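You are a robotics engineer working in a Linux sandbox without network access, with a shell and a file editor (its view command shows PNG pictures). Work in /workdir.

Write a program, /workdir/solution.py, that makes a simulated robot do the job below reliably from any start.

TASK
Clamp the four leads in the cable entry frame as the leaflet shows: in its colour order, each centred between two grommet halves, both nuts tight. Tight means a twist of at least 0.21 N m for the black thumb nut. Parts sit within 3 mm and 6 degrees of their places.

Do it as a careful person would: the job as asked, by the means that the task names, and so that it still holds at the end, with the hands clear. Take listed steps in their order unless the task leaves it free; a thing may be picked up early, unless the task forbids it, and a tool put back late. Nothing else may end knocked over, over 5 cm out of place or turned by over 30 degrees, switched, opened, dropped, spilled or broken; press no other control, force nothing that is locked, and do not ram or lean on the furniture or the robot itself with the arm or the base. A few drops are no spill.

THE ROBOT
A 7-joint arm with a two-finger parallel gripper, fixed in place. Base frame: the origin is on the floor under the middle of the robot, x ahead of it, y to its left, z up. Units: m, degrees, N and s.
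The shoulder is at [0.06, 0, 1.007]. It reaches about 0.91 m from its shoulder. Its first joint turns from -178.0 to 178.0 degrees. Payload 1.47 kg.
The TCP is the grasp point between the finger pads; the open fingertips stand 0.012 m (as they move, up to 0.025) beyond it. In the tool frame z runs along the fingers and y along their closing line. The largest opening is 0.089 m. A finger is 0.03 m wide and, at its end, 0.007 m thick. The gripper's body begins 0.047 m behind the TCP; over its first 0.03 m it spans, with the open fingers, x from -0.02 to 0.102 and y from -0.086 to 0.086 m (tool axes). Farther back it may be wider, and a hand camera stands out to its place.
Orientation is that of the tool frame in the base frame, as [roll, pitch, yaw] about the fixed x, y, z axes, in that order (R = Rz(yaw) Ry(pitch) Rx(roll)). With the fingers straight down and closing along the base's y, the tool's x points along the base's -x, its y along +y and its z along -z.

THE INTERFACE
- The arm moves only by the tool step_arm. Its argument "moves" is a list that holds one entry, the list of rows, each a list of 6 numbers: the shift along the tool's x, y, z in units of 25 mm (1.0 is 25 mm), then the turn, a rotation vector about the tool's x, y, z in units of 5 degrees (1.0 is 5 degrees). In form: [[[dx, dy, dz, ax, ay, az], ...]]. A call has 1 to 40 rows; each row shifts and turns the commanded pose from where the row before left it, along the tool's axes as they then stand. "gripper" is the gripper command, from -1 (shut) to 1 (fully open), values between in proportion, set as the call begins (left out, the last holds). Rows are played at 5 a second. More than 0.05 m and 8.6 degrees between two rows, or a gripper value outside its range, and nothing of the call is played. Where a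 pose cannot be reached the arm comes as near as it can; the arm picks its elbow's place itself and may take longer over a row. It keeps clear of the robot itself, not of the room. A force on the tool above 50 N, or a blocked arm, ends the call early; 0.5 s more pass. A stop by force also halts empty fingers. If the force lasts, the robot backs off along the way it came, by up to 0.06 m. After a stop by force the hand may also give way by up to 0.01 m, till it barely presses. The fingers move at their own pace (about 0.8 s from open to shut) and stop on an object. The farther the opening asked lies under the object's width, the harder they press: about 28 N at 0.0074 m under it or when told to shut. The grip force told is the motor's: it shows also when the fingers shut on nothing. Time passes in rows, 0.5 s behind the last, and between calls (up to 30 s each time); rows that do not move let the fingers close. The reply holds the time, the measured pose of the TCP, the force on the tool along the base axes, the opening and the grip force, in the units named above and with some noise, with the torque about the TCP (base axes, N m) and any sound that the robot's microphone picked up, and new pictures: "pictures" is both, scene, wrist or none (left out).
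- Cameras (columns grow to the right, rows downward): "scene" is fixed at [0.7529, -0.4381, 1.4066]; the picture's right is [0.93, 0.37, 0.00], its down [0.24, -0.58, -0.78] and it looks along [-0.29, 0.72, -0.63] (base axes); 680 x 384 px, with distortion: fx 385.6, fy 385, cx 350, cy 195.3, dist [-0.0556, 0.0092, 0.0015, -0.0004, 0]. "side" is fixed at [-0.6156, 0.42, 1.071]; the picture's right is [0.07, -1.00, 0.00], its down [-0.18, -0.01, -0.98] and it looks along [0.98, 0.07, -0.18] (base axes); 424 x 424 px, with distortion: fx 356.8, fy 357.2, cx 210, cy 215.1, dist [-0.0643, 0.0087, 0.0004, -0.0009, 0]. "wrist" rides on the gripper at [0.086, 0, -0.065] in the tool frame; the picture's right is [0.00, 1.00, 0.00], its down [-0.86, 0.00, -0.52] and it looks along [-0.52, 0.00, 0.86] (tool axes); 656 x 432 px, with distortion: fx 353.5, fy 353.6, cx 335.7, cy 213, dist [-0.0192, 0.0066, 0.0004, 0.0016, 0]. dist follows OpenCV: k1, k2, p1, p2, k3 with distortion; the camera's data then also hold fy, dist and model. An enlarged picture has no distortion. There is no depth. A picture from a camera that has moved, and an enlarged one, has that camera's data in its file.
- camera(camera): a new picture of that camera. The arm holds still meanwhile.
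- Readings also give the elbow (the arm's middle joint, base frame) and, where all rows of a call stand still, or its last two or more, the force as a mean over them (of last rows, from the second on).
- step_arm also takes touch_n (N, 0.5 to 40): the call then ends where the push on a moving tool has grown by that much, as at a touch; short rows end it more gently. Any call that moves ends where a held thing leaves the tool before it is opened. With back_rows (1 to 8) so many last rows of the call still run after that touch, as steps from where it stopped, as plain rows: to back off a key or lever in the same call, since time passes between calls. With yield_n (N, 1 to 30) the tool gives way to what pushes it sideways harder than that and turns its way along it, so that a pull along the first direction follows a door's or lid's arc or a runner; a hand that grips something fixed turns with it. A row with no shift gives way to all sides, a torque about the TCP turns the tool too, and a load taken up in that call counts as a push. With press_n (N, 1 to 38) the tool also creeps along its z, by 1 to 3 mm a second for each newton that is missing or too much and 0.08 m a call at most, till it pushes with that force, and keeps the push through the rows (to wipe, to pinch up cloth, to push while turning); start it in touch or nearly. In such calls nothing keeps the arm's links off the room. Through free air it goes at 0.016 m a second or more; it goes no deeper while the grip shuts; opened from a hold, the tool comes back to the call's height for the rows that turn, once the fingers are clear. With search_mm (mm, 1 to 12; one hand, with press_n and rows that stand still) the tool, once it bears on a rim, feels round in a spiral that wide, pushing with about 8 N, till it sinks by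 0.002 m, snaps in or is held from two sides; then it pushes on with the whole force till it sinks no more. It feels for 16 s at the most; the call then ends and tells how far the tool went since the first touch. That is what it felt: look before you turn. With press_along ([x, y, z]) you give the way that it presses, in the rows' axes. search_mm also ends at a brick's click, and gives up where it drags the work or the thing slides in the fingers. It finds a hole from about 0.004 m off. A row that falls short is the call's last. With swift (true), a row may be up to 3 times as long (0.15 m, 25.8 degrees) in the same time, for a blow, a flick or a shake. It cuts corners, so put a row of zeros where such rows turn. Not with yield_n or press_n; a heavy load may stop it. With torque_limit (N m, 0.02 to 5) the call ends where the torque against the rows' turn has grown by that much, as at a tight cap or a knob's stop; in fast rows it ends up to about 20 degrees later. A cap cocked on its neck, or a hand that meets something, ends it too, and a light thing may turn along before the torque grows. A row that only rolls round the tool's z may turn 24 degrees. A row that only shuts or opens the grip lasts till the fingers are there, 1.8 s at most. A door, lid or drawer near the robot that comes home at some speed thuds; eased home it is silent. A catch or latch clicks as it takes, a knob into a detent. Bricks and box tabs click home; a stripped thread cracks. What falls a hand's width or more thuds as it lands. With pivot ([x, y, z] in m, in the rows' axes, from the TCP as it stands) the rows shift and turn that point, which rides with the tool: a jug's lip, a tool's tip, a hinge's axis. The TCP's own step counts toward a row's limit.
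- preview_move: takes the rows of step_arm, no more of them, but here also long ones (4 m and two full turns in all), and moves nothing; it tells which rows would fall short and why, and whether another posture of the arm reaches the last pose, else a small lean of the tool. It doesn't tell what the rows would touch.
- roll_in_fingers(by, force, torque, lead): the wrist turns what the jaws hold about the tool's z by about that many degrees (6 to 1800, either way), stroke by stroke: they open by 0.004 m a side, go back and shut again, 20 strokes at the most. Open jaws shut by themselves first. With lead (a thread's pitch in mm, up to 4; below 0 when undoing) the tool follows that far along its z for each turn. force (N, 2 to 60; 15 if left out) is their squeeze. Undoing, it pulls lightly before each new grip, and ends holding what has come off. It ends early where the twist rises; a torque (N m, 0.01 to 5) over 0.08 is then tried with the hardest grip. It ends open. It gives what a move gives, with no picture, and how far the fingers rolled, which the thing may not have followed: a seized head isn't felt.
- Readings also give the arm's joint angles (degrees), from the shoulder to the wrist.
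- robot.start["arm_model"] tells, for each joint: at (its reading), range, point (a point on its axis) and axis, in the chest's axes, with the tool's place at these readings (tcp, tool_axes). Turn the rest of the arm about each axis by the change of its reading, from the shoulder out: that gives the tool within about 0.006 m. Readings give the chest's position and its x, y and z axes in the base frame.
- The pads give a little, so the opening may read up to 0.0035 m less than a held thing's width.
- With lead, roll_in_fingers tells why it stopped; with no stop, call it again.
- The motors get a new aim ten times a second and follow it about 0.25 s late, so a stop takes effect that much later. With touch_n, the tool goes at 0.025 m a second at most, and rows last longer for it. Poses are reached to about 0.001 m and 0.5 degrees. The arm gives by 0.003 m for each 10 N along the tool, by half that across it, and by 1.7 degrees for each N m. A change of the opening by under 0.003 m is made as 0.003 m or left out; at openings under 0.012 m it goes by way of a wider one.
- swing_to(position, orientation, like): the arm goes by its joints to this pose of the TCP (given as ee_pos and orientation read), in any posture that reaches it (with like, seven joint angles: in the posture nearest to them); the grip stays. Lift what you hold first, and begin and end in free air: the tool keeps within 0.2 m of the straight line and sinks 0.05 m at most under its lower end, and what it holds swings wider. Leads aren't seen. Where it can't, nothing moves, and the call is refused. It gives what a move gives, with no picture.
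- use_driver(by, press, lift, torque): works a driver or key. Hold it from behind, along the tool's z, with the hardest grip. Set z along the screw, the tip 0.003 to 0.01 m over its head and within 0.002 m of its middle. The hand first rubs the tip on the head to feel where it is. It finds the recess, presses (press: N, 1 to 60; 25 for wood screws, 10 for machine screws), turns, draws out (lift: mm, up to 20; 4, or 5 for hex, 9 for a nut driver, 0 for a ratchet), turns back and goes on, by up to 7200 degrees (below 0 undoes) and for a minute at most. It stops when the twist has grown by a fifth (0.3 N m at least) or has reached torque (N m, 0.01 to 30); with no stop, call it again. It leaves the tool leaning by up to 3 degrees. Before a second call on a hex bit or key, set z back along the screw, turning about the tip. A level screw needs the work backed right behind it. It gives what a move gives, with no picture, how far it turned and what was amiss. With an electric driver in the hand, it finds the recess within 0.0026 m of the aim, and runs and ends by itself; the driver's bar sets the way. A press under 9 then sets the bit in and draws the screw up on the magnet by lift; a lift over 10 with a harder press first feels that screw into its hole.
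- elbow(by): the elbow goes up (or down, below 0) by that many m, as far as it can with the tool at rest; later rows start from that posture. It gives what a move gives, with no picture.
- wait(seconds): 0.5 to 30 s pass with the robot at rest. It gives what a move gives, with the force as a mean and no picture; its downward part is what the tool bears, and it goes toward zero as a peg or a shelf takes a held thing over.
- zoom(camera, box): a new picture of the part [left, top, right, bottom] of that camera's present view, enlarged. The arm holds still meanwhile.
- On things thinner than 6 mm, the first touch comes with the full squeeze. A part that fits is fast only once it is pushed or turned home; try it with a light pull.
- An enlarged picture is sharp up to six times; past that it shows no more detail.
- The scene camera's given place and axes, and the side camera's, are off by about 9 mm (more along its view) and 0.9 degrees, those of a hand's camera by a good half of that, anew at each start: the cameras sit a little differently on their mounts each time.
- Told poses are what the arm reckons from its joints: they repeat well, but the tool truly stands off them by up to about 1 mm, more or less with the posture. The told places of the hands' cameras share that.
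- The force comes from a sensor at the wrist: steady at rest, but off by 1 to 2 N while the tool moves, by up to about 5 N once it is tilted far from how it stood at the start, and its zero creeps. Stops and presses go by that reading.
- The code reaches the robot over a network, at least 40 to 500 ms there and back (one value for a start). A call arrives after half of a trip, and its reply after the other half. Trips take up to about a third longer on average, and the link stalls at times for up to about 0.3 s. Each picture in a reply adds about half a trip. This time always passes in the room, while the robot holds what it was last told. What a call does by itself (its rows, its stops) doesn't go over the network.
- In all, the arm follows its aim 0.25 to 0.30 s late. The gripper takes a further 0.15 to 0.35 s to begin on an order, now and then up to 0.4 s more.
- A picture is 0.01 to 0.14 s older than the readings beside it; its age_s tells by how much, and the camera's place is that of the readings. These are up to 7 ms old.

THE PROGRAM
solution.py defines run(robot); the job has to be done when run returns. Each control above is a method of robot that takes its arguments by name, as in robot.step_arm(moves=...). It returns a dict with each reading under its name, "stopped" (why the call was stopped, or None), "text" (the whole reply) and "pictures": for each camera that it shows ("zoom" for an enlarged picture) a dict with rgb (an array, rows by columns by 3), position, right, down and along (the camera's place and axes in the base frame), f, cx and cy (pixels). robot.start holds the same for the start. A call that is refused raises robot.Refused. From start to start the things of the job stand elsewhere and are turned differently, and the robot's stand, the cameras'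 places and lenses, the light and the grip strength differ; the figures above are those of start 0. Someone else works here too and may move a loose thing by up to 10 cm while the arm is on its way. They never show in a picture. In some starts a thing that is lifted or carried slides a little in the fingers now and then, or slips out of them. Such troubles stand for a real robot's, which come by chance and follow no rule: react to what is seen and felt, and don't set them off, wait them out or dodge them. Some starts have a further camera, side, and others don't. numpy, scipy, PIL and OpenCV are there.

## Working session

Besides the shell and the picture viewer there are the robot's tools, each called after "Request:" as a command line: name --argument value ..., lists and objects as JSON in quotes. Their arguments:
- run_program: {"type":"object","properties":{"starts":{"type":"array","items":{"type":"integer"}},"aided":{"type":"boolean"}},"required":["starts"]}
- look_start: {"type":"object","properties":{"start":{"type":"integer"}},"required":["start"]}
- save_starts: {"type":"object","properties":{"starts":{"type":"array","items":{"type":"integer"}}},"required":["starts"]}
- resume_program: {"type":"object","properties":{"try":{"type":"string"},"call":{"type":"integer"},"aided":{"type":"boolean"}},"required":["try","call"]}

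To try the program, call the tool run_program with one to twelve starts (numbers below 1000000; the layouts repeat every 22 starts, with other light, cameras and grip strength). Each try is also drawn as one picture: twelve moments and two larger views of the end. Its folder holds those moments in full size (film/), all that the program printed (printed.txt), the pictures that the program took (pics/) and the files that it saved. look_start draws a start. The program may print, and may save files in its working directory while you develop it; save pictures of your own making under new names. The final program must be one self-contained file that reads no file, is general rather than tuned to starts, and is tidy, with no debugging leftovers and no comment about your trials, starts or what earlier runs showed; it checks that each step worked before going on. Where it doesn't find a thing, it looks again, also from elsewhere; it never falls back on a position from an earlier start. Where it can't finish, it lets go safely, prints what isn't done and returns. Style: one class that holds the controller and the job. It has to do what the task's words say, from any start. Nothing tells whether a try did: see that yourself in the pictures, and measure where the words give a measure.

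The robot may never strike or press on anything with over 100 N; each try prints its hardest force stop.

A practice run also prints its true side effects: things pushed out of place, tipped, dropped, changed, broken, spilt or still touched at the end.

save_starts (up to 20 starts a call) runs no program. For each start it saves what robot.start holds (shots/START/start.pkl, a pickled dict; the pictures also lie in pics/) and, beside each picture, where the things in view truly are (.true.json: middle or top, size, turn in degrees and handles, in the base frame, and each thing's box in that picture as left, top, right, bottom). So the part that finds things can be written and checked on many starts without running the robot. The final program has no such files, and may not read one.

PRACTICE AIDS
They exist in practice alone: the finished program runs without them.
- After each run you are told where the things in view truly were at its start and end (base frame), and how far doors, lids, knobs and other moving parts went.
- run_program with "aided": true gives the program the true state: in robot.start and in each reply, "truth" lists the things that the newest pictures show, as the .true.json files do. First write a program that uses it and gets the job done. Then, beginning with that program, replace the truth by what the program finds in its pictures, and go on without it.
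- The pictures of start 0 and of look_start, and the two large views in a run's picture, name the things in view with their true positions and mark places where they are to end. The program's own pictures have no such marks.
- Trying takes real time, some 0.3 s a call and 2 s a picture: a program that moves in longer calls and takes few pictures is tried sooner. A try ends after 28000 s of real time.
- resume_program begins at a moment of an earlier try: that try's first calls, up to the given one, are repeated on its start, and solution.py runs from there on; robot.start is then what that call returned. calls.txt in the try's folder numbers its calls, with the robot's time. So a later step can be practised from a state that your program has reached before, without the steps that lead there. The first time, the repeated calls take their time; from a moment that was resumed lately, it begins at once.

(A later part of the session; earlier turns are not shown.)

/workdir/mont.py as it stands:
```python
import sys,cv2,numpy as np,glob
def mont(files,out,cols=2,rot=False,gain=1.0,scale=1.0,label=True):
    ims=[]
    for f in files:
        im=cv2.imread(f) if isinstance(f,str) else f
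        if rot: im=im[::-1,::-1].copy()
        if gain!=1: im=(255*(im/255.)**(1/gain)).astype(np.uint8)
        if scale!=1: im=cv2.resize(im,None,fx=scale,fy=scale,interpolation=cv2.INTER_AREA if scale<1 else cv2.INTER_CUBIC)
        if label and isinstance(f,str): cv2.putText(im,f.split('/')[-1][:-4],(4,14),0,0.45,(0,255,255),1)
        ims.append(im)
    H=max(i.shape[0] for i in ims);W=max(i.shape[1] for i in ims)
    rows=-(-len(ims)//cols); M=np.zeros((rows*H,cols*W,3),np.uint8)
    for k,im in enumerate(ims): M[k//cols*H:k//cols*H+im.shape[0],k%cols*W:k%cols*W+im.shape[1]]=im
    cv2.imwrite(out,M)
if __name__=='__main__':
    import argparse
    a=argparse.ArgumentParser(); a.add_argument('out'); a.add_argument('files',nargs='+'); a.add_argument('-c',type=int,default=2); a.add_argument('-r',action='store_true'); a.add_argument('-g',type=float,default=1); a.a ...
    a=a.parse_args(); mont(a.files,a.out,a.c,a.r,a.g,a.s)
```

View /workdir/tmp/a.png

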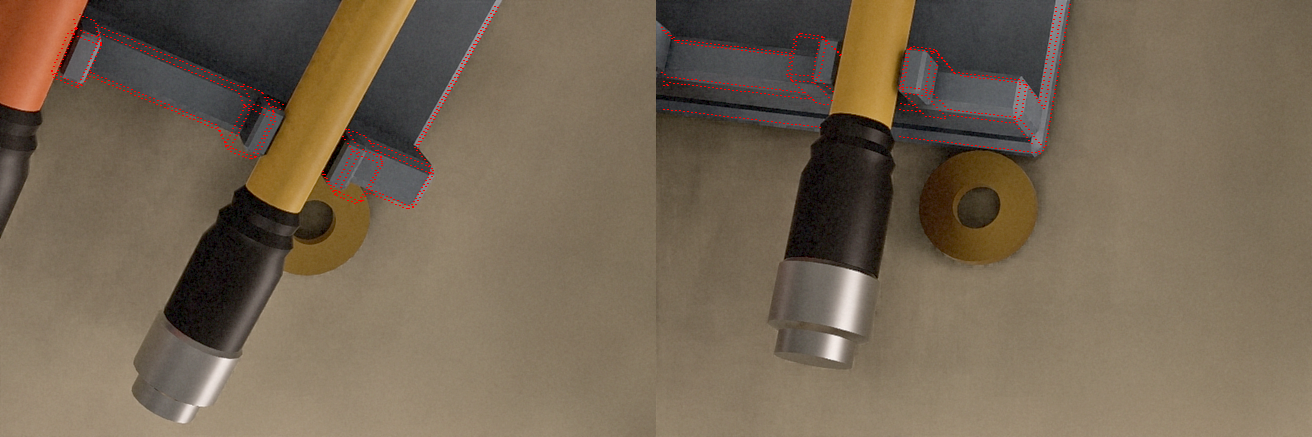

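```bash
cd /workdir && ls && wc -l src/*.py && cat src/job.py
```

```text
__pycache__
dev.py
dv.py
dw.py
ed.py
exp.py
geo_old.py
hooks.py
mont.py
pics
runs
shots
sol_trace.py
solution.py
src
start0
t_a.py
t_cal.py
t_cal2.py
t_cal3.py
t_cal4.py
t_find.py
t_frame.py
t_frame2.py
t_h.py
t_l.py
t_leaf.py
t_lv.py
t_parts.py
t_parts2.py
t_plan.py
t_st.py
t_top.py
t_up.py
tmp
tracer.py
  284 src/geo.py
   44 src/hand.py
  708 src/job.py
   51 src/kin.py
   83 src/models.py
  138 src/plan.py
  426 src/vision.py
 1734 total


# ---------------------------------------------------------------- the job

CRUISE = 110 * MM       # how high over the bench the hand and its load travel
HOVER = 30 * MM         # how far before its grip the hand takes a last look
NUT_TORQUE, THREAD_PITCH = 0.3, 1.25
TIGHTENINGS = 3         # one nut, the other, and the first once more
MOST_ATTEMPTS = 16
RINGS = ((0.38, 0.66), (0.42, 0.62), (0.35, 0.56))      # how far from the shoulder the bench is looked over
WHOLE_PICTURE = (0, 0, 656, 432)
FINER = (2, 1.5, 1, 0.7, 0.5, 0.4, 0.3, 0.2, 0.2, 0.15)
SEARCH_ORDER = (("lead",), ("bar",), ("tray",), ("rack",), ("half", "nut", "washer"))


class Job:
    """Drives the arm and clamps the leads. A step that does not work raises RuntimeError and is tried anew."""

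    def __init__(self, robot):
        self.robot = robot
        self.chain = read_chain(robot.start)
        self.kinds = catalogue()
        self.things, self.steps, self.held = [], [], None
        self.reviewed, self.tightened = False, 0
        self.mount, self.lens, self.hue = CAMERA, None, None
        self.bench, self.facing, self.outline = self.chain.shoulder[2] - 0.25, 0.0, None
        self.read(robot.start)

    def the(self, name):
        return next((t for t in self.things if t.name == name), None)

    def loose(self, name):
        return [t for t in self.things if t.name == name and not t.seat]

    def lying(self, but=None):
        """The things that are not in the hand."""
        return [t for t in self.things if t is not but and not (self.held and t is self.held.thing)]

    def bodies(self, but=None):
        return [body(t) for t in self.lying(but)]

    def forget(self, thing):
        self.things = [t for t in self.things if t is not thing]

    def load(self, T):
        """What the hand holds, with the tool at T."""
        if not self.held:
            return []
        form = self.held.thing.form
        if self.held.thing.role == "half":
            form = squeezed(form, self.held.hold.pose[:3, 1], min(1, (self.gap + 0.2 * MM) / self.held.hold.width))
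        return [(form, T @ self.held.pose)]

    def middle(self):
        return self.chain.shoulder + spin(Z, self.facing) @ (0.5 * X)

    # ------------------------------------------------------------ moving

    def read(self, reply):
        self.tool = pose(reply["ee_pos"], Rotation.from_euler("xyz", reply["orientation"], degrees=True).as_matrix())
        self.gap, self.squeeze = reply["finger_gap"], reply["gripper_force"]
        self.joints = np.array(reply["joint angles"])
        if self.held and (self.squeeze < 2 or self.gap < self.held.hold.width - 6 * MM):
            thing, self.held = self.held.thing, None
            self.forget(thing)
            raise RuntimeError(f"the {thing.name} has slipped out of the fingers")
        if self.held and "left the tool" in (reply["stopped"] or ""):
            raise RuntimeError(reply["stopped"])
        return reply["stopped"]

    def step(self, path, rests=0, **options):
        """Plays the poses and then some rows at rest; tells why the arm was stopped, if it was."""
        shifts = [offset(LEVEL, inverse(a) @ b) for a, b in zip([self.tool, *path], path)]
        rows = [np.r_[d[:3] / 0.025, np.degrees(d[3:]) / 5].tolist() for d in shifts] + [[0.0] * 6] * rests
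        return self.read(self.robot.step_arm(moves=[rows], **options))

    def glide(self, T, pace, rests=0, **options):
        """Goes straight to T in rows of this length."""
        length, turn = apart(self.tool, T)
        count = int(np.clip(np.ceil(max(length / pace, turn / 3)), 1, 36))
        d = offset(self.tool, T)
        return self.step([nudged(self.tool, d * (i + 1) / count) for i in range(count)], rests, **options)

    @staticmethod
    def expect(stopped):
        if stopped:
            raise RuntimeError(stopped)

    def move(self, T, rests=0):
        """Goes straight to T, where nothing should be met."""
        self.expect(self.glide(T, 10 * MM, rests, touch_n=12))

    def settle(self, T):
        self.move(T, 3)
        for _ in range(3):
            miss = offset(self.tool, T)
            if np.linalg.norm(miss[:2]) < 0.2 * MM:
                break
            self.move(nudged(self.tool, 0.7 * miss), 3)

    def grip(self, gap):
        return self.step([], 1, gripper=float(np.clip(2 * gap / OPEN - 1, -1, 1)))

    def free(self, joints, margin):
        """Whether the arm, the hand and its load keep clear of everything in this posture."""
        T = forward(self.chain, joints)[0]
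        own = [(jaws(self.gap), T), (wrist_shape(), T), *self.load(T)]
        floor = lowest(own) - margin
        tall = [(form, U) for form, U in self.bodies() if carry(U, form.corners)[:, 2].max() > floor]
        return (floor > self.bench and arm_clearance(self.chain, joints, tall) > margin
                and all(clearance(*part, tall) > margin for part in own))

    def inward(self, T, by):
        return pose(by * unit((self.chain.shoulder - T[:3, 3]) * (1, 1, 0))) @ T

    def raised(self, T, height=CRUISE):
        """The reachable pose nearest over T in which the hand and its load are this high over the bench."""
        T = lifted(T, max(0, self.bench + height - lowest([(jaws(self.gap), T), (wrist_shape(), T), *self.load(T)])))
        for pull in (0, 10, 20, 35, 50, 80, -30, -60):
            if posture(self.chain, self.inward(T, pull * MM)) is not None:
                return self.inward(T, pull * MM)
        raise RuntimeError("no way over the place")

    def rise(self):
        if lowest([(jaws(self.gap), self.tool), *self.load(self.tool)]) < self.bench + CRUISE - 5 * MM:
            self.expect(self.glide(self.raised(self.tool), 15 * MM))

    def travel(self, T):
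        """Takes the hand through the free air over the things to the pose over T."""
        self.rise()
        goal = self.raised(T)
        first, last = lifted(self.inward(self.tool, 0.12), 0.05), lifted(self.inward(goal, 0.12), 0.05)
        for route in ([goal], [last, goal], [first, goal], [first, last, goal]):
            postures = [posture(self.chain, stop) for stop in route]
            if all(q is not None for q in postures) and all(
                    self.free(q, 8 * MM) for a, b in zip([self.joints, *postures], postures)
                    for q in np.linspace(a, b, 3 + int(np.abs(b - a).max() / 8))[1:]):
                break
        else:
            raise RuntimeError("no free way to the place")
        for stop, joints in zip(route, postures):
            self.swing(stop, joints)

    def swing(self, T, joints):
        """Goes by the joints to a posture, or else along the same way in rows."""
        orientation = Rotation.from_matrix(T[:3, :3]).as_euler("xyz", degrees=True)
        try:
            reply = self.robot.swing_to(position=T[:3, 3].tolist(), orientation=orientation.tolist(), like=joints.tolist())
        except self.robot.Refused:
            postures = np.linspace(self.joints, joints, 2 + int(np.abs(joints - self.joints).sum() / 3))[1:]
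            for first in range(0, len(postures), 36):
                self.expect(self.step([forward(self.chain, q)[0] for q in postures[first:first + 36]]))
            self.move(T)
        else:
            self.expect(self.read(reply))

    # ------------------------------------------------------------ looking

    def zoom(self, box):
        self.step([], 1)
        picture = self.robot.zoom(camera="wrist", box=[int(round(side)) for side in box])["pictures"]["zoom"]
        view = make_view(picture, self.tool[:3, 3], self.mount, self.gap)
        return view if self.hue is None else add_tints(view, self.hue)

    def picture(self, points, margin):
        """An enlarged picture of the points and a margin round them."""
        whole = Record(pose=self.tool @ self.mount, **self.lens)
        size = np.array(WHOLE_PICTURE[2:])
        pixels = np.clip(project(whole, np.vstack([points + margin * s * a for a in (X, Y) for s in SIDES])), 0, size)
        half = size / 2 * np.clip((np.ptp(pixels, axis=0) / size).max(), 0.2, 1)
        middle = np.clip((pixels.min(0) + pixels.max(0)) / 2, half, size - half)
        return self.zoom(np.r_[middle - half, middle + half])

    def camera_at(self, eye, tilt):
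        """The tool's pose with the camera at this place, turned away from the robot, and the fingers tilted outward."""
        axes = fingers_down(heading(eye - self.chain.shoulder)) @ spin(Y, tilt)
        return pose(eye - axes @ CAMERA[:3, 3], axes)

    def look_at(self, points, margin, sideways, inward):
        """A picture of the points from about the direction that leans this many degrees from straight above."""
        point = points.mean(0)
        radial = spin(Z, heading(point - self.chain.shoulder))
        least = max(0.26, 1.3 * (np.linalg.norm(points - point, axis=1).max() + margin))
        for more, farther in itertools.product((0, 12, -12, 24, -24, 36), (0, 0.07, 0.15)):
            direction = radial @ spin(X, sideways) @ spin(Y, -inward - more) @ Z
            eye = point + (least + farther) * direction
            slant = np.degrees(np.arctan2(direction @ unit((self.chain.shoulder - eye) * (1, 1, 0)), direction[2]))
            T = self.camera_at(eye, 24 + slant)
            joints = posture(self.chain, T)
            if (joints is not None and lowest([(jaws(self.gap), T), *self.load(T)]) > self.bench + CRUISE
                    and self.free(joints, 15 * MM)):
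                self.travel(T)
                return self.picture(points, margin)
        raise RuntimeError("no view of the place")

    def look_twice(self, points, margin, attempt=0):
        """Two pictures of the points from either side of their length, from other directions at each attempt."""
        spans = (points - points.mean(0)) @ spin(Z, heading(points.mean(0) - self.chain.shoulder))[:, :2]
        choices = sorted(((0, 22), (19, 15), (-19, 15)), key=lambda way: np.std(spans @ way) * (1.4 if way[0] else 1))
        inward, sideways = choices[attempt % 3]
        views = [self.look_at(points, margin, s * sideways, s * inward) for s in SIDES]
        for view in views:
            view.covers += self.load(view.tool)
        return views

    def overhead(self, radius, turn):
        """A pose high over the bench with the camera looking straight down."""
        return self.camera_at(self.chain.shoulder + spin(Z, self.facing + turn) @ (radius, 0, 0.165), 31)

    def sweep(self, radius, turns):
        """Pictures from high over the bench, along an arc round the shoulder."""
        views = []
        for turn in turns:
            self.travel(self.overhead(radius, turn))
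            views.append(self.zoom(WHOLE_PICTURE))
            views[-1].covers += self.load(views[-1].tool)
        return views

    def prepare(self, attempt):
        """Finds the bench, the camera's true place on the hand, all the things and the leaflet's order."""
        self.things = []
        self.grip(OPEN)
        scene = fixed_view(self.robot.start["pictures"]["scene"])
        self.facing = self.facing or bench_heading([scene], self.chain.shoulder, self.bench)
        for turn in (0, 30, -30, 15):
            self.travel(self.overhead(0.62, turn))
            self.mount, quality = calibrate([self.zoom((30, 240, 320, 432)), self.zoom((350, 240, 640, 432))])
            if quality > 0.58:
                break
        else:
            raise RuntimeError("the fingers do not show clearly")
        near, far = RINGS[attempt % 3]
        views = self.sweep(near, (-50, -17, 17, 50))
        self.lens = dict(f=views[0].f, centre=views[0].centre)
        self.facing = bench_heading([scene, *views], self.chain.shoulder, self.bench)
        views += self.sweep(far, (55, 33, 11, -11, -33, -55))
        self.hue = bench_hue([view.rgb for view in views])
        views = [add_tints(view, self.hue) for view in views]
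        self.bench = bench_level(views, self.middle(), self.bench + np.arange(-0.12, 0.12, 0.005)) - 4 * MM
        self.outline = bench_outline(views, self.bench, self.middle())
        self.take_in(views, self.middle(), 0.68, (("leaflet",), ("frame",)))
        frame = self.the("frame")
        if not frame or not self.the("leaflet"):
            raise RuntimeError("the frame or the leaflet is not to be seen")
        close = self.look_twice(carry(frame.T, frame.form.corners), 15 * MM)
        frame.T = fit(close, *body(frame), (5, 5, 5, 0.05, 0.05, 3), (3, 2, *FINER))
        self.bench = frame.T[2, 3]
        self.take_in(views, self.middle(), 0.68, SEARCH_ORDER)
        self.read_leaflet()

    def take_in(self, views, middle, reach, groups, anyhow=False):
        """Adds the missing things that the views show, one group of roles after the other."""
        for roles in groups:
            kinds = [sort for sort in self.kinds.values() if sort.role in roles and missing(self.things, sort)]
            self.things += search(views, kinds, self.lying(), self.bench, middle, reach, anyhow)

    def read_leaflet(self):
        leaflet = self.the("leaflet")
        panel = carry(leaflet.T @ turned(X, LEAFLET_LEAN), np.c_[patch((67, 200), (9, 96), 200), np.zeros(4)] * MM)
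        for sideways, inward in ((0, 35), (20, 30), (-20, 30), (0, 20)):
            view = self.look_at(panel, 15 * MM, sideways, inward)
            order = colour_order(view, fit([view], *body(leaflet), (4, 4, 1, 0.2, 0.05, 1), (3, 2, 1.5, 1, 0.7, 0.5)))
            leads = [self.find(colour + " lead")[0] for colour in order or ()]
            if leads:
                self.steps = seats([(lead.name, "blue half" if lead.form.high[0] > 9 * MM else "black half")
                                    for lead in leads])
                return
        raise RuntimeError("the leaflet cannot be read")

    def survey(self, attempt):
        """Looks over the whole bench, from other places at each attempt, and finds all the loose things anew."""
        turns = np.linspace(-58, 58, 6 + attempt % 2)
        near, far = RINGS[(attempt + 1) % 3]
        views = self.sweep(near, turns[::2]) + self.sweep(far, turns[::-1])
        self.find_frame(views)
        self.things = [t for t in self.things
                       if t.seat or t.role in ("frame", "leaflet") or self.held and t is self.held.thing]
        self.take_in(views, self.middle(), 0.68, SEARCH_ORDER)
        self.take_in(views, self.middle(), 0.68, SEARCH_ORDER, anyhow=True)

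    def find(self, name):
        """The loose things of this name, looked for if need be."""
< truncated lines 329-457 >
...e thing can lie there, turned from these axes."""
        others = self.bodies(but=thing)
        spots = np.array([self.chain.shoulder + spin(Z, self.facing + turn) @ (radius * X)
                          for radius in (0.38, 0.44, 0.5, 0.56, 0.62) for turn in range(-48, 49, 6)])
        spots[:, 2] = self.bench + 5 * MM
        space = np.min([distance(carry(inverse(T), spots), form.solids) for form, T in others]
                       + [[cv2.pointPolygonTest(self.outline, spot[:2], True) - 30 * MM for spot in spots]], axis=0)
        worth = np.minimum(space, 0.11) - 0.05 * np.linalg.norm(spots - thing.T[:3, 3], axis=1)
        for spot in spots[np.argsort(-worth)[:4]]:
            poses = [pose(spot, spin(Z, yaw) @ R) for R in attitudes for yaw in range(0, 360, 30)]
            poses = [lifted(T, self.bench - lowest([(thing.form, T)])) for T in poses]
            yield [T for T in poses if clearance(thing.form, T, others, 25 * MM) > 20 * MM]

    # ------------------------------------------------------------ handling

    def pick(self, thing, way):
        hold = way.hold
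        self.grip(way.opening)
        self.travel(backed(thing.T @ hold.pose, HOVER))
        self.move(backed(thing.T @ hold.pose, HOVER))
        view = self.picture(carry(thing.T, thing.form.corners), 12 * MM)
        covers = nearby(covering(self.lying(but=thing), thing.name), *body(thing))
        spread = (3, 3, 0.02, 0.02, 0.02, 2) if thing.role in ("lead", "bar") else (3, 3, 0.5, 1, 1, 3)
        T = fit([view], *body(thing), spread, FINER, covers)
        if grade([view], thing.kind, thing.form, T, covers) < 0.9:
            raise RuntimeError(f"the {thing.name} is not where it was")
        thing.T = lined_up(thing.role, thing.T, T)
        grasp = thing.T @ hold.pose
        self.move(backed(grasp, 14 * MM), 2)
        if hold.pinch:
            self.pinch(grasp, thing.T[:3, 3], way.opening)
        else:
            self.glide(grasp, 3 * MM, 2, touch_n=5)
            if apart(self.tool, grasp)[0] > 3.5 * MM:
                raise RuntimeError(f"the fingers met something beside the {thing.name}")
            self.grip(0)
        if not -4.5 * MM < self.gap - hold.width < 2.5 * MM:
            raise RuntimeError(f"the {thing.name} is not well in the hand")
        short = carry(inverse(grasp), self.tool[:3, 3]) * (1, 0, 1)
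        self.held = Record(thing=thing, hold=hold, pose=inverse(hold.pose @ pose(short)))
        self.move(backed(self.tool, HOVER))

    def pinch(self, grasp, middle, opening):
        """Takes a washer that lies flat with the very ends of the pads.

        Its rim has high spots that would spring out, so it is tried lightly and turned till the jaws shut far enough."""
        for _ in range(10):
            self.glide(backed(grasp, 2.5 * MM), 5 * MM, touch_n=12)
            self.step([], 6, press_n=5)
            if apart(self.tool, grasp)[0] > 2.2 * MM:
                break
            if not self.grip(20.3 * MM) and self.gap < 20.3 * MM:
                self.grip(17.3 * MM)
                if 18.6 * MM < self.gap < 19.7 * MM and self.squeeze > 5:
                    return
            turn = 22.5 - np.degrees(np.arccos(np.clip(self.gap / (21 * MM), 0.95, 0.995)))
            self.glide(lifted(pose(middle) @ turned(Z, turn) @ pose(-middle) @ self.tool, 2.5 * MM), 5 * MM, touch_n=12)
            self.grip(opening)
        raise RuntimeError("the washer cannot be pinched")

    def release(self):
        """Lets go and backs off."""
        self.held.thing.T = self.tool @ self.held.pose
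        width, self.held = self.held.hold.width, None
        self.grip(width + 6 * MM)
        self.move(backed(self.tool, HOVER))

    def put_down(self, target):
        """Lays the held thing on the bench at the target pose."""
        thing, T = self.held.thing, target @ inverse(self.held.pose)
        self.travel(T)
        self.glide(lifted(T, 15 * MM), 10 * MM, touch_n=8)
        self.glide(lifted(T, max(0, self.bench + MM - lowest([(jaws(self.gap), T)]))), 2 * MM, touch_n=6)
        self.release()
        thing.T = lifted(pose(thing.T[:3, 3], levelled(thing.T[:3, :3])), 0)
        thing.T = lifted(thing.T, self.bench - lowest([body(thing)]))

    def put_away(self):
        """Lays the held thing on a free spot of the bench."""
        thing, grip = self.held.thing, inverse(self.held.pose)
        attitude = (self.tool @ self.held.pose)[:3, :3]
        for R in (levelled(attitude), attitude):
            for targets in self.free_places(thing, [R]):
                end = self.ending(thing, grip, self.held.hold.width, targets, 8 * MM)
                if end:
                    return self.put_down(end.target)
        raise RuntimeError(f"no room to put the {thing.name} down")

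    def lay_ready(self, thing, seat):
        """Moves a thing that cannot be fitted from where it lies to a free spot, turning it over by steps."""
        for attitudes in turnings(thing, seat):
            turning = angle(attitudes[0][2], thing.T[2, :3]) > 30
            choices = list(holds(thing, (1, 0, -1) if turning else (1,)))
            for targets in self.free_places(thing, attitudes):
                way = self.plan(thing, choices, targets, 3 * MM)
                if way:
                    self.pick(thing, way)
                    return self.put_down(way.target)
        raise RuntimeError(f"no way to take the {thing.name}")

    def insert(self, seat):
        """Takes the held thing to its seat and lets go there."""
        thing, frame = self.held.thing, self.the("frame")
        end = self.ending(thing, inverse(self.held.pose), self.held.hold.width, alike(thing.role, frame.T @ seat.pose),
                          seat.lift + 3 * MM)
        if not end:
            raise RuntimeError(f"the {thing.name} cannot be fitted as it is held")
        target = inverse(frame.T) @ end.target

        def over(height, aside=(0, 0)):
            T = frame.T @ pose(np.r_[aside, 0] * MM) @ target
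            return lifted(lined_up(thing.role, self.tool @ self.held.pose, T) @ inverse(self.held.pose), height)

        def look():
            places = (self.tool @ self.held.pose, frame.T @ target)
            view = self.picture(np.vstack([carry(T, thing.form.corners) for T in places]), 30 * MM)
            self.see_load(view)
            self.see_frame([view], self.load(view.tool))

        peek = (0, 35 * (thing.role == "bar") * np.sign(carry(inverse(frame.T), self.chain.shoulder)[1]))
        self.travel(lifted(frame.T @ pose(np.r_[peek, 0] * MM) @ target @ inverse(self.held.pose), seat.entry + 20 * MM))
        look()
        for asides in ([(0, 0)] * 2, [(0, 0), (0, 0), (0.5, 0), (-0.5, 0)], [(0, 0), (0, 0.6), (0, -0.6)],
                       [(1, 0), (-1, 0), (0, 1.1), (0, -1.1)]):
            self.move(over(seat.entry + 6 * MM, peek))
            look()
            if any(peek):
                self.move(over(seat.entry + 6 * MM))
            for aside in asides:
                self.settle(over(min(self.height_over(seat), seat.entry) + 1.5 * MM, aside))
                self.glide(lifted(self.tool, seat.lift - seat.press - self.height_over(seat)), 2 * MM, touch_n=seat.touch)
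                if self.height_over(seat) < seat.lift + 2.5 * MM:
                    self.release()
                    thing.T = lifted(lined_up(thing.role, thing.T, frame.T @ target), seat.lift * (thing.role == "nut"))
                    return
            self.move(over(seat.entry + 6 * MM))
        raise RuntimeError(f"the {thing.name} does not go in")

    def height_over(self, seat):
        """How high the held thing is over its seat."""
        return (self.tool @ self.held.pose)[2, 3] - (self.the("frame").T @ seat.pose)[2, 3]

    def over_nut(self, nut):
        """The pose in which to roll a nut: upright, or with the least lean that brings it within reach."""
        place = carry(self.the("frame").T, (*nut.seat.pose[:2, 3], nut.on_frame[2, 3]))
        for lean in np.arange(0, 8, 0.5):
            axes = fingers_down(heading(place - self.chain.shoulder)) @ spin(Y, lean)
            T = pose(place - (fingertip(0.03) - 3.5 * MM) * axes[:, 2], axes)
            if posture(self.chain, lifted(T, HOVER)) is not None:
                return T
        raise RuntimeError("the nut is out of reach")

    def tighten(self, nut):
        """Rolls a nut down its stud till it is tight."""
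        frame, seat = self.the("frame"), nut.seat
        self.grip(0.042)
        self.travel(lifted(self.over_nut(nut), HOVER))
        self.move(lifted(self.over_nut(nut), HOVER))
        self.see_frame([self.picture(carry(nut.T, nut.form.corners), 45 * MM)], [])
        self.settle(lifted(self.over_nut(nut), 12 * MM))
        self.move(self.over_nut(nut), 2)
        for _ in range(8):
            stopped = self.read(self.robot.roll_in_fingers(by=1800, force=20, torque=NUT_TORQUE, lead=THREAD_PITCH))
            if stopped:
                break
        self.move(lifted(self.tool, HOVER))
        self.seat(nut, None)
        nut.T = frame.T @ seat.pose
        self.inspect(nut, 0)
        self.accept(nut)
        if "torque asked for" not in (stopped or "") or nut.on_frame[2, 3] > seat.pose[2, 3] + 2 * MM:
            raise RuntimeError("the nut is not tight")

    # ------------------------------------------------------------ the steps

    def seat(self, thing, seat):
        """Notes that a thing sits at this seat, or at none."""
        frame = self.the("frame").T
        thing.seat, thing.on_frame = seat, inverse(frame) @ thing.T
        self.set_frame(frame)

    def choose(self, seat):
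        """The loose part for a seat: first one that lies on the frame, then one that is the right way up."""
        frame = self.the("frame")
        return min(self.find(seat.name), key=lambda t: (clearance(*body(t), [body(frame)]) > 15 * MM,
                                                        -round(t.T[2, 2] * seat.pose[2, 2]), apart(t.T, frame.T)[0]))

    def fill_seat(self, seat, attempt):
        """Takes one step towards having a part at this seat, which counts once it has been seen there."""
        frame = self.the("frame")
        thing = self.choose(seat)
        self.inspect(thing, attempt)
        if self.accept(thing):
            return
        above = [t for t in self.things if t.seat and rests_on(t.seat, seat)]
        if above:
            top = max(above, key=lambda t: t.T[2, 3])
            self.seat(top, None)
            return self.lay_ready(top, seat)
        way = self.plan(thing, [hold for hold in holds(thing) if hold.fits], alike(thing.role, frame.T @ seat.pose), seat.lift)
        if not way:
            return self.lay_ready(thing, seat)
        self.pick(thing, way)
        self.insert(seat)
        view = self.picture(carry(thing.T, thing.form.corners), 25 * MM)
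        self.see_frame([view], [body(thing)])
        if self.refit([view], thing):
            self.accept(thing)

    def accept(self, thing):
        """Notes that a thing is fitted, if it lies at an empty seat of its kind."""
        for seat in self.unfilled():
            if seat.name == thing.name and sits(thing, seat, self.the("frame").T):
                self.seat(thing, seat)
        return thing.seat is not None

    def unfilled(self):
        return [seat for seat in self.steps if not any(t.seat is seat for t in self.things)]

    def misplaced(self, roles, slack):
        """Looks over the frame and tells which of the fitted parts of these roles are not seen at their seats."""
        frame = self.the("frame")
        views = self.look_twice(carry(frame.T, frame.form.corners), 50 * MM)
        self.see_frame(views, [])
        return [t for t in self.things if t.seat and t.role in roles
                and not (self.refit(views, t) and sits(t, t.seat, frame.T, slack))]

    def recover(self, attempt):
        """Gets the hand empty and clear after a step went wrong, and looks at how things lie now."""
        place = self.tool[:3, 3]
        self.get_clear()
        frame = self.the("frame")
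        self.find_frame(self.look_twice(frame.T[None, :3, 3], 0.22, attempt))
        self.reviewed = False
        if self.held:
            self.put_away()
        elif attempt % 3 == 2:
            self.survey(attempt // 3)
        elif any(missing(self.things, sort) for sort in self.kinds.values()):
            self.look_around(place, attempt)

    def get_clear(self):
        """Frees the hand, unless it still holds something, and raises it."""
        with contextlib.suppress(RuntimeError):
            self.step([], 3)
        if not self.held:
            self.grip(max(self.gap + 6 * MM, 20 * MM))
        if lowest([(jaws(self.gap), self.tool), *self.load(self.tool)]) < self.bench + CRUISE - HOVER:
            self.glide(backed(self.tool, HOVER), 5 * MM, touch_n=25)
        self.rise()

    def advance(self, attempt):
        """Takes the next step of the job."""
        seats_left = self.unfilled()
        if not self.steps:
            self.prepare(attempt)
        elif seats_left and seats_left[0].name == "bar" and not self.reviewed:
            for lead in self.misplaced(["lead"], 1.2):
                self.seat(lead, None)
            self.reviewed = True
        elif seats_left:
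            self.fill_seat(seats_left[0], attempt)
        else:
            self.tighten([t for t in self.things if t.role == "nut"][self.tightened % 2])
            self.tightened += 1

    def progress(self):
        return bool(self.steps) + len(self.steps) - len(self.unfilled()) + self.tightened

    def work(self):
        """Goes through the steps till the job is done or a step has failed too often."""
        best, attempt, trouble = 0, 0, None
        while self.tightened < TIGHTENINGS and attempt < MOST_ATTEMPTS:
            try:
                if trouble and self.steps:
                    self.recover(attempt)
                trouble = None
                self.advance(attempt)
            except (RuntimeError, self.robot.Refused) as error:
                trouble = error
            best, attempt = (self.progress(), 0) if self.progress() > best else (best, attempt + 1)
        self.finish(trouble)

    def finish(self, trouble):
        """Leaves the hand empty and clear, and prints what is not done."""
        undone = [f"the {seat.name} at {seat.pose[0, 3] / MM:.0f} mm is not fitted" for seat in self.unfilled()]
        if self.tightened < TIGHTENINGS:
            undone.append(f"the nuts are not tight ({trouble or 'too many tries'})")
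        try:
            self.get_clear()
            if self.held:
                self.put_away()
            if not undone:
                undone = [f"the {t.name} may be out of place" for t in self.misplaced(["lead", "bar", "nut"], 1.6)]
            self.rise()
        except (RuntimeError, self.robot.Refused) as error:
            undone.append(str(error))
        print("Not done: " + "; ".join(undone) if undone else "Done.")
```

```bash
cd /workdir && cat tracer.py hooks.py dw.py ed.py solution.py
```

```text
"""dev only: logs and overlays round the Job's methods"""
from dw import *
import dw, traceback
class Tr: pass
class Abort(Exception): pass
def install(robot, maxtrouble):
    os.makedirs('ov',exist_ok=True); log=open('log.txt','w',buffering=1); st=Tr(); st.calls=0; st.t=0; st.truth=None; st.t0=time.time(); st.troubles=0
    def say(*a): print(f'c{st.calls} t{st.t:.0f}',*a,file=log)
    class R:
        Refused=robot.Refused; start=robot.start
        def __getattr__(s,n):
            f=getattr(robot,n)
            def g(**k):
                try: o=f(**k)
                except robot.Refused as e: say('!REFUSED',n,e,k if n=='swing_to' else '',st.joints); raise
                st.calls+=1; st.t=o.get('time_s',st.t)
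                if 'ee_pos' in o: st.before,st.last=getattr(st,'last',o),o; st.joints=o['joint angles']
                if o.get('truth'): st.truth=o['truth']
                if o.get('stopped'): say(('' if 'as much as was asked' in o['stopped'] or 'torque asked' in o['stopped'] else '!')+'STOP',n,o['stopped'].replace('the force on the tool changed by as much as was asked','touch').split('; the commanded')[0][:130])
                if 'sound' in o.get('text','') or 'heard' in o.get('text',''): say('!SOUND',[l for l in o['text'].split('\n') if 'sound' in l or 'heard' in l])
                if n=='roll_in_fingers': say('roll',o.get('fingers rolled'),o.get('strokes'),o['ee_pos'],o['joint angles'][-1],o['torque'])
                return o
            return g
    def ov(tag,view,bodies,covers=()):
        cv2.imwrite(f'ov/{st.calls:04d}_{tag}.jpg',overlay(view,bodies,covers,gain=1.6),[1,90])
    def wrap(name,before=None,after=None):
        f=getattr(Job,name)
        def g(j,*a,**k):
            b=before(j,*a,**k) if before else None
            try: r=f(j,*a,**k)
            except RuntimeError as e:
                if not getattr(e,'told',0):
                    say('!TROUBLE',name,str(e).split('; the comm')[0]); e.told=1; st.troubles+=1; st.save()
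                    if st.troubles>=maxtrouble: raise Abort()
                raise
            if after: after(j,r,b,*a,**k)
            return r
        setattr(Job,name,g)
    st.say,st.ov,st.wrap=say,ov,wrap
    import hooks; hooks.add(st,dw)
    return R(),st
def save(j,f):
    d={k:v for k,v in vars(j).items() if k!='robot'}; pickle.dump(d,open(f,'wb'))
def go(robot,state=None,main=None,maxtrouble=5,maxtime=2600):
    r,st=install(robot,maxtrouble); st.maxtime=maxtime
    if state:
        j=Job.__new__(Job); vars(j).update(pickle.load(open(state,'rb'))); j.robot=r; st.calls=int(state.split('_')[-1][:-3]); st.last=robot.start
        if 'ee_pos' in robot.start: j.read({**robot.start,'stopped':None})
    else: j=Job(r)
    st.save=lambda: (save(j,f'state_{st.calls}.pk'),pickle.dump(st.meta,open('meta.pk','wb')))
    try: main(j,st) if main else j.work()
    except Abort: print('ABORT')
    except Exception as e: open('exc.txt','w').write(traceback.format_exc()); print('EXC',repr(e))
    st.save()
    print('fitted',sum(bool(t.seat) for t in j.things),'tight',j.tightened,'calls',st.calls,'t',st.t,'real %.0f cpu %.0f'%(time.time()-st.t0,time.process_time()),'troubles',st.troubles)
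def only(keep,tighten=True):
    """a main that fits only these seats"""
    def main(j,st):
        j.prepare(0); j.steps=[j.steps[i] for i in keep]; j.reviewed=True
        if not tighten: Job.tighten=lambda j,n:None
        j.work()
    return main
from dw import *
def add(st,dw):
    say,ov,wrap=st.say,st.ov,st.wrap
    def desc(j,t): return '%s r%.0f a%.0f z%.1f t%.0f'%(t.name,100*np.linalg.norm(t.T[:2,3]-[.06,0]),heading(t.T[:3,3]-[.06,0,0]),(t.T[2,3]-j.bench)/MM,angle(t.T[:3,2],Z))
    def miss(j): return [n for n,k in j.kinds.items() if missing(j.things,k)]
    def a_zoom(j,v,b,box): st.view=v; st.meta[st.calls]=dict(tool=v.tool,gap=v.gap,held=j.held and (j.held.thing.name,j.held.pose),things=[(t.name,t.kind.forms.index(t.form) if len(t.kind.forms)>1 and t.form.high[0]>1 else int(t.role=='lead' and t.form.high[0]<.009),t.T,bool(t.seat)) for t in j.things])
    st.meta={}; wrap('zoom',after=a_zoom)
    def a_prep(j,r,b,*a): say('!bench',round(j.bench,4),'facing',round(j.facing),'missing',miss(j),'weak',[(t.name,round(float(t.grade),2)) for t in j.things if t.grade<1.25 and t.role not in('rack','tray')]); st.save()
    wrap('prepare',after=a_prep)
    def a_take(j,r,b,*a,**k):
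        new=[t for t in j.things if not any(t is u for u in b)]
        if j.steps and len(new)<4: say('!found',[desc(j,t)+' g%.2f'%t.grade for t in new],'missing',miss(j))
    wrap('take_in',lambda j,*a,**k:list(j.things),a_take)
    wrap('seat',after=lambda j,r,b,t,s:s and (say('SEAT',t.name,d6(lined_up(t.role,t.on_frame,s.pose),t.on_frame)),st.save()))
    def b_refit(j,views,t):
        s=best_fit(views,t.kind,[body(t)],covering(j.lying(but=t),t.name)); return t.T,s.grade
    def a_refit(j,r,b,views,t):
        say(('!'*int(b[1]<1.25 and t.role not in('rack','tray'))+'refit' if r else '!refit failed'),len(views),desc(j,t),'g%.2f'%b[1],'d',d6(b[0],lined_up(t.role,b[0],t.T)))
        cv2.imwrite(f'ov/{st.calls:04d}_refit_{t.role}.jpg',np.hstack([overlay(v,[body(t)],covering(j.lying(but=t),t.name),gain=1.6) for v in views[:2]]))
    wrap('refit',b_refit,a_refit)
    def a_plan(j,w,b,t,*a,**k):
        say(('' if w and w.cost<45 else '!')+'plan %s %.1fs'%(t.name,time.time()-b),w and 'lean %.0f/%.0f extra %.0f cost %.0f pinch %d at %s'%(angle((t.T@w.hold.pose)[:3,2],-Z),angle((w.target@w.hold.pose)[:3,2],-Z),(w.opening-w.hold.width)/MM,w.cost,w.hold.pinch,(carry(w.hold.pose,[0,0,fingertip(w.hold.width)])/MM).round(1)))
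    wrap('plan',lambda *a,**k:time.time(),a_plan)
    def a_pick(j,r,b,t,w):
        say('picked d',d6(b,t.T),'gap %.1f'%(j.gap/MM)); ov('pick',st.view,[body(t)])
    wrap('pick',lambda j,t,w:t.T,a_pick)
    def a_load(j,r,b,v):
        s=support([v],*j.load(v.tool)[0],blur=.2); say(('!' if np.mean(s)<.48 or apart(b,j.held.pose)[0]>2*MM else '')+'load',j.held.thing.role,d6(b,j.held.pose),'s%.2f w%.2f'%s,'gap %.1f'%(j.gap/MM))
    wrap('see_load',lambda j,v:j.held.pose,a_load)
    def a_frame(j,r,b,vs,c):
        F=j.the('frame'); s=support(vs,*body(F),c); say(('!' if apart(b,F.T)[0]>2.5*MM or s[1]<.42 else '')+'frame d',d6(b,F.T,b[:3,:3]),'z %.2f'%((F.T[2,3]-j.bench)/MM),'s%.2f w%.2f'%s)
        if j.held: ov('frame',vs[0],[body(F)]+list(c),[])
    wrap('see_frame',lambda j,*a:j.the('frame').T,a_frame)
    def a_ff(j,r,b,vs): say('!find_frame d',d6(b,j.the('frame').T,b[:3,:3]))
    wrap('find_frame',lambda j,*a:j.the('frame').T,a_ff)
    def wrench(j):
        R=j.the('frame').T[:3,:3]; o,b=st.last,st.before; F=np.subtract(o['contact_force'],b['contact_force']); M=np.subtract(o['torque'],b['torque'])
        M=M+np.cross(j.tool[:3,3]-(j.tool@j.held.pose)[:3,3],F); return 'F',(F@R).round(1),'M',(M@R*1000).round()
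    def a_glide(j,r,b,*a,**k):
        if r and j.held: say('   at',(carry(inverse(j.the('frame').T),(j.tool@j.held.pose)[:3,3])/MM).round(1),*wrench(j))
    wrap('glide',None,a_glide)
    def b_grip(j,g):
        if 0: say('   before grip z %.2f'%((j.tool[2,3]+fingertip(j.gap)*j.tool[2,2]-j.bench)/MM),'F',st.last['contact_force'])
    def a_grip(j,r,b,g):
        if .017<g<.0204 and not g==.02: say('   after grip z %.2f'%((j.tool[2,3]+fingertip(j.gap)*j.tool[2,2]-j.bench)/MM),'F',st.last['contact_force'],'gap %.1f'%(j.gap/MM),st.last['gripper_force'])
    wrap('grip',b_grip,a_grip)
    def b_rel(j): say('release at',(carry(inverse(j.the('frame').T),(j.tool@j.held.pose)[:3,3])/MM).round(1),*wrench(j))
    wrap('release',b_rel)
    for n in ('survey','look_around','recover','put_away','lay_ready','tighten'): wrap(n,lambda j,*a,n=n,**k:say(('' if n=='tighten' else '!')+n,*[x for x in a if isinstance(x,int)]))
    def b_adv(j,a):
        import tracer
        if st.t>st.maxtime or a>7: raise tracer.Abort()
    wrap('advance',b_adv)
    for n in ('insert','read_leaflet','travel','move','fill_seat','inspect'): wrap(n)
import sys,json,glob,os,pickle,time
for _f in ('geo','kin','models','hand','vision','plan','job'):
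    if os.path.exists(f'/workdir/src/{_f}.py'): exec(compile(open(f'/workdir/src/{_f}.py').read(),f'/workdir/src/{_f}.py','exec'))
np.set_printoptions(precision=4,suppress=True,linewidth=170)
sys.path.insert(0,'/workdir')
from mont import mont
def overlay(v,bodies,covers=(),s=1,gain=1.4,spacing=4):
    im=(255*(v.rgb[...,::-1]/255.)**(1/gain)).astype(np.uint8); im=cv2.resize(im,None,fx=s,fy=s,interpolation=cv2.INTER_CUBIC)
    for form,T in bodies:
        for p in edge_points(v,form,T,covers,spacing).pixel:
            x,y=np.round((p+0.5)*s-0.5).astype(int); im[y,x:x+2]=(0,0,255)
    return im
def loadpic(f):
    c=json.load(open(f.replace('.png','.json'))); c['rgb']=cv2.imread(f)[...,::-1].copy(); return c
def asview(c,mount=None,gap=0.0888):
    A=np.c_[c['right'],c['down'],c['along']]
    return make_view(c,np.array(c['position'])-A@CAMERA[:3,:3].T@CAMERA[:3,3],CAMERA if mount is None else mount,gap)
def survey(s):
    cs=[loadpic(f) for f in sorted(glob.glob(glob.glob(f'runs/01[45]_start{s}')[0]+'/pics/*zoom.png'))]
    f=f'tmp/mount{s}.npy'
    if not os.path.exists(f):
        M,q=calibrate([asview(c) for c in cs[:10:2]]); np.save(f,M); print(s,'mount',(offset(CAMERA,M)*[1e3,1e3,1e3,57.3,57.3,57.3]).round(2),round(q,2))
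    vs=[asview(c,np.load(f)) for c in cs]; h=bench_hue([v.rgb for v in vs])
    return [add_tints(v,h) for v in vs]
HEAD={s:(0 if s in (3,7,8,11,14,17,18,19) else 45) for s in range(22)}
def things_of(s):
    return [Record(name=n,role=catalogue()[n].role,form=catalogue()[n].forms[i],T=T) for n,i,T in pickle.load(open(f'/workdir/tmp/things{s}.pk','rb'))]
def crop(v,t,half=None,s=4,gain=1.8,draw=True):
    c=project(v,t.T[:3,3]).round().astype(int); h=half or int(t.form.radius/MM*scale(v,t.T)*1.25+6)
    im=np.pad(overlay(v,[body(t)] if draw else [],s=s,gain=gain,spacing=2),((h*s,h*s),(h*s,h*s),(0,0)))
    c=np.clip(c,0,[655,431]); return im[c[1]*s:(c[1]+2*h)*s,c[0]*s:(c[0]+2*h)*s].copy()
def topview(s,res=0.0016):
    vs=survey(s); a,b=np.meshgrid(np.arange(0.65,-0.65,-res),np.arange(1.0,0.25,-res)); P=np.stack([b,a,0*a+0.75],-1)@spin(Z,HEAD[s]).T
    best=np.full(a.shape,1e9); out=np.zeros(a.shape+(3,),np.uint8)
    for v in vs:
        u=project(v,P); d=np.linalg.norm(u-[335,190],axis=-1); ok=inside(v,u)&~((u[...,1]>270)&(np.abs(u[...,0]-335)>60))&(d<best)
        out[ok]=sample(v.rgb,u)[ok]; best[ok]=d[ok]
    r=np.hypot(P[...,0]-.06,P[...,1]); out[np.abs(r-0.725)<res/2]=(255,0,0)
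    return out[...,::-1].copy()
def replay(run,state):
    """a Job without a robot, and a function that gives the view of a zoom call"""
    D=glob.glob(f'/workdir/runs/{run}*')[0]+'/'; j=Job.__new__(Job); vars(j).update(pickle.load(open(D+f'state_{state}.pk','rb')))
    meta=pickle.load(open(D+'meta.pk','rb')); fs=sorted(glob.glob(D+'pics/*zoom.png'),key=lambda f:int(f.split('/')[-1].split('_')[0])); cs=sorted(meta); fs=fs[-len(cs):]
    def at(c):
        m=meta[c]; v=add_tints(make_view(loadpic(fs[cs.index(c)]),m['tool'][:3,3],j.mount,m['gap']),j.hue); v.held=m['held']; return v
    return j,at,cs
def d6(A,B,R=np.eye(3)):
    d=offset(A,B); return ' '.join('%.2f'%x for x in np.r_[R.T@d[:3]/MM,np.degrees(R.T@d[3:])])
"""dev: small edit helpers"""
class F:
    def __init__(s,n): s.p=f'/workdir/src/{n}.py' if '.' not in n else '/workdir/'+n; s.s=open(s.p).read()
    def sub(s,a,b):
        assert s.s.count(a)==1,(a,s.s.count(a)); s.s=s.s.replace(a,b); open(s.p,'w').write(s.s); return s
    def rep(s,a,b,new):
        i=s.s.index(a); k=s.s.index(b,i+1) if b else len(s.s); s.s=s.s[:i]+new+s.s[k:]; open(s.p,'w').write(s.s); return s
import sys; sys.path.insert(0,'/workdir')
import tracer
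def run(robot):
    tracer.go(robot,'/workdir/runs/026_start4/state_87.pk',maxtrouble=4)
```

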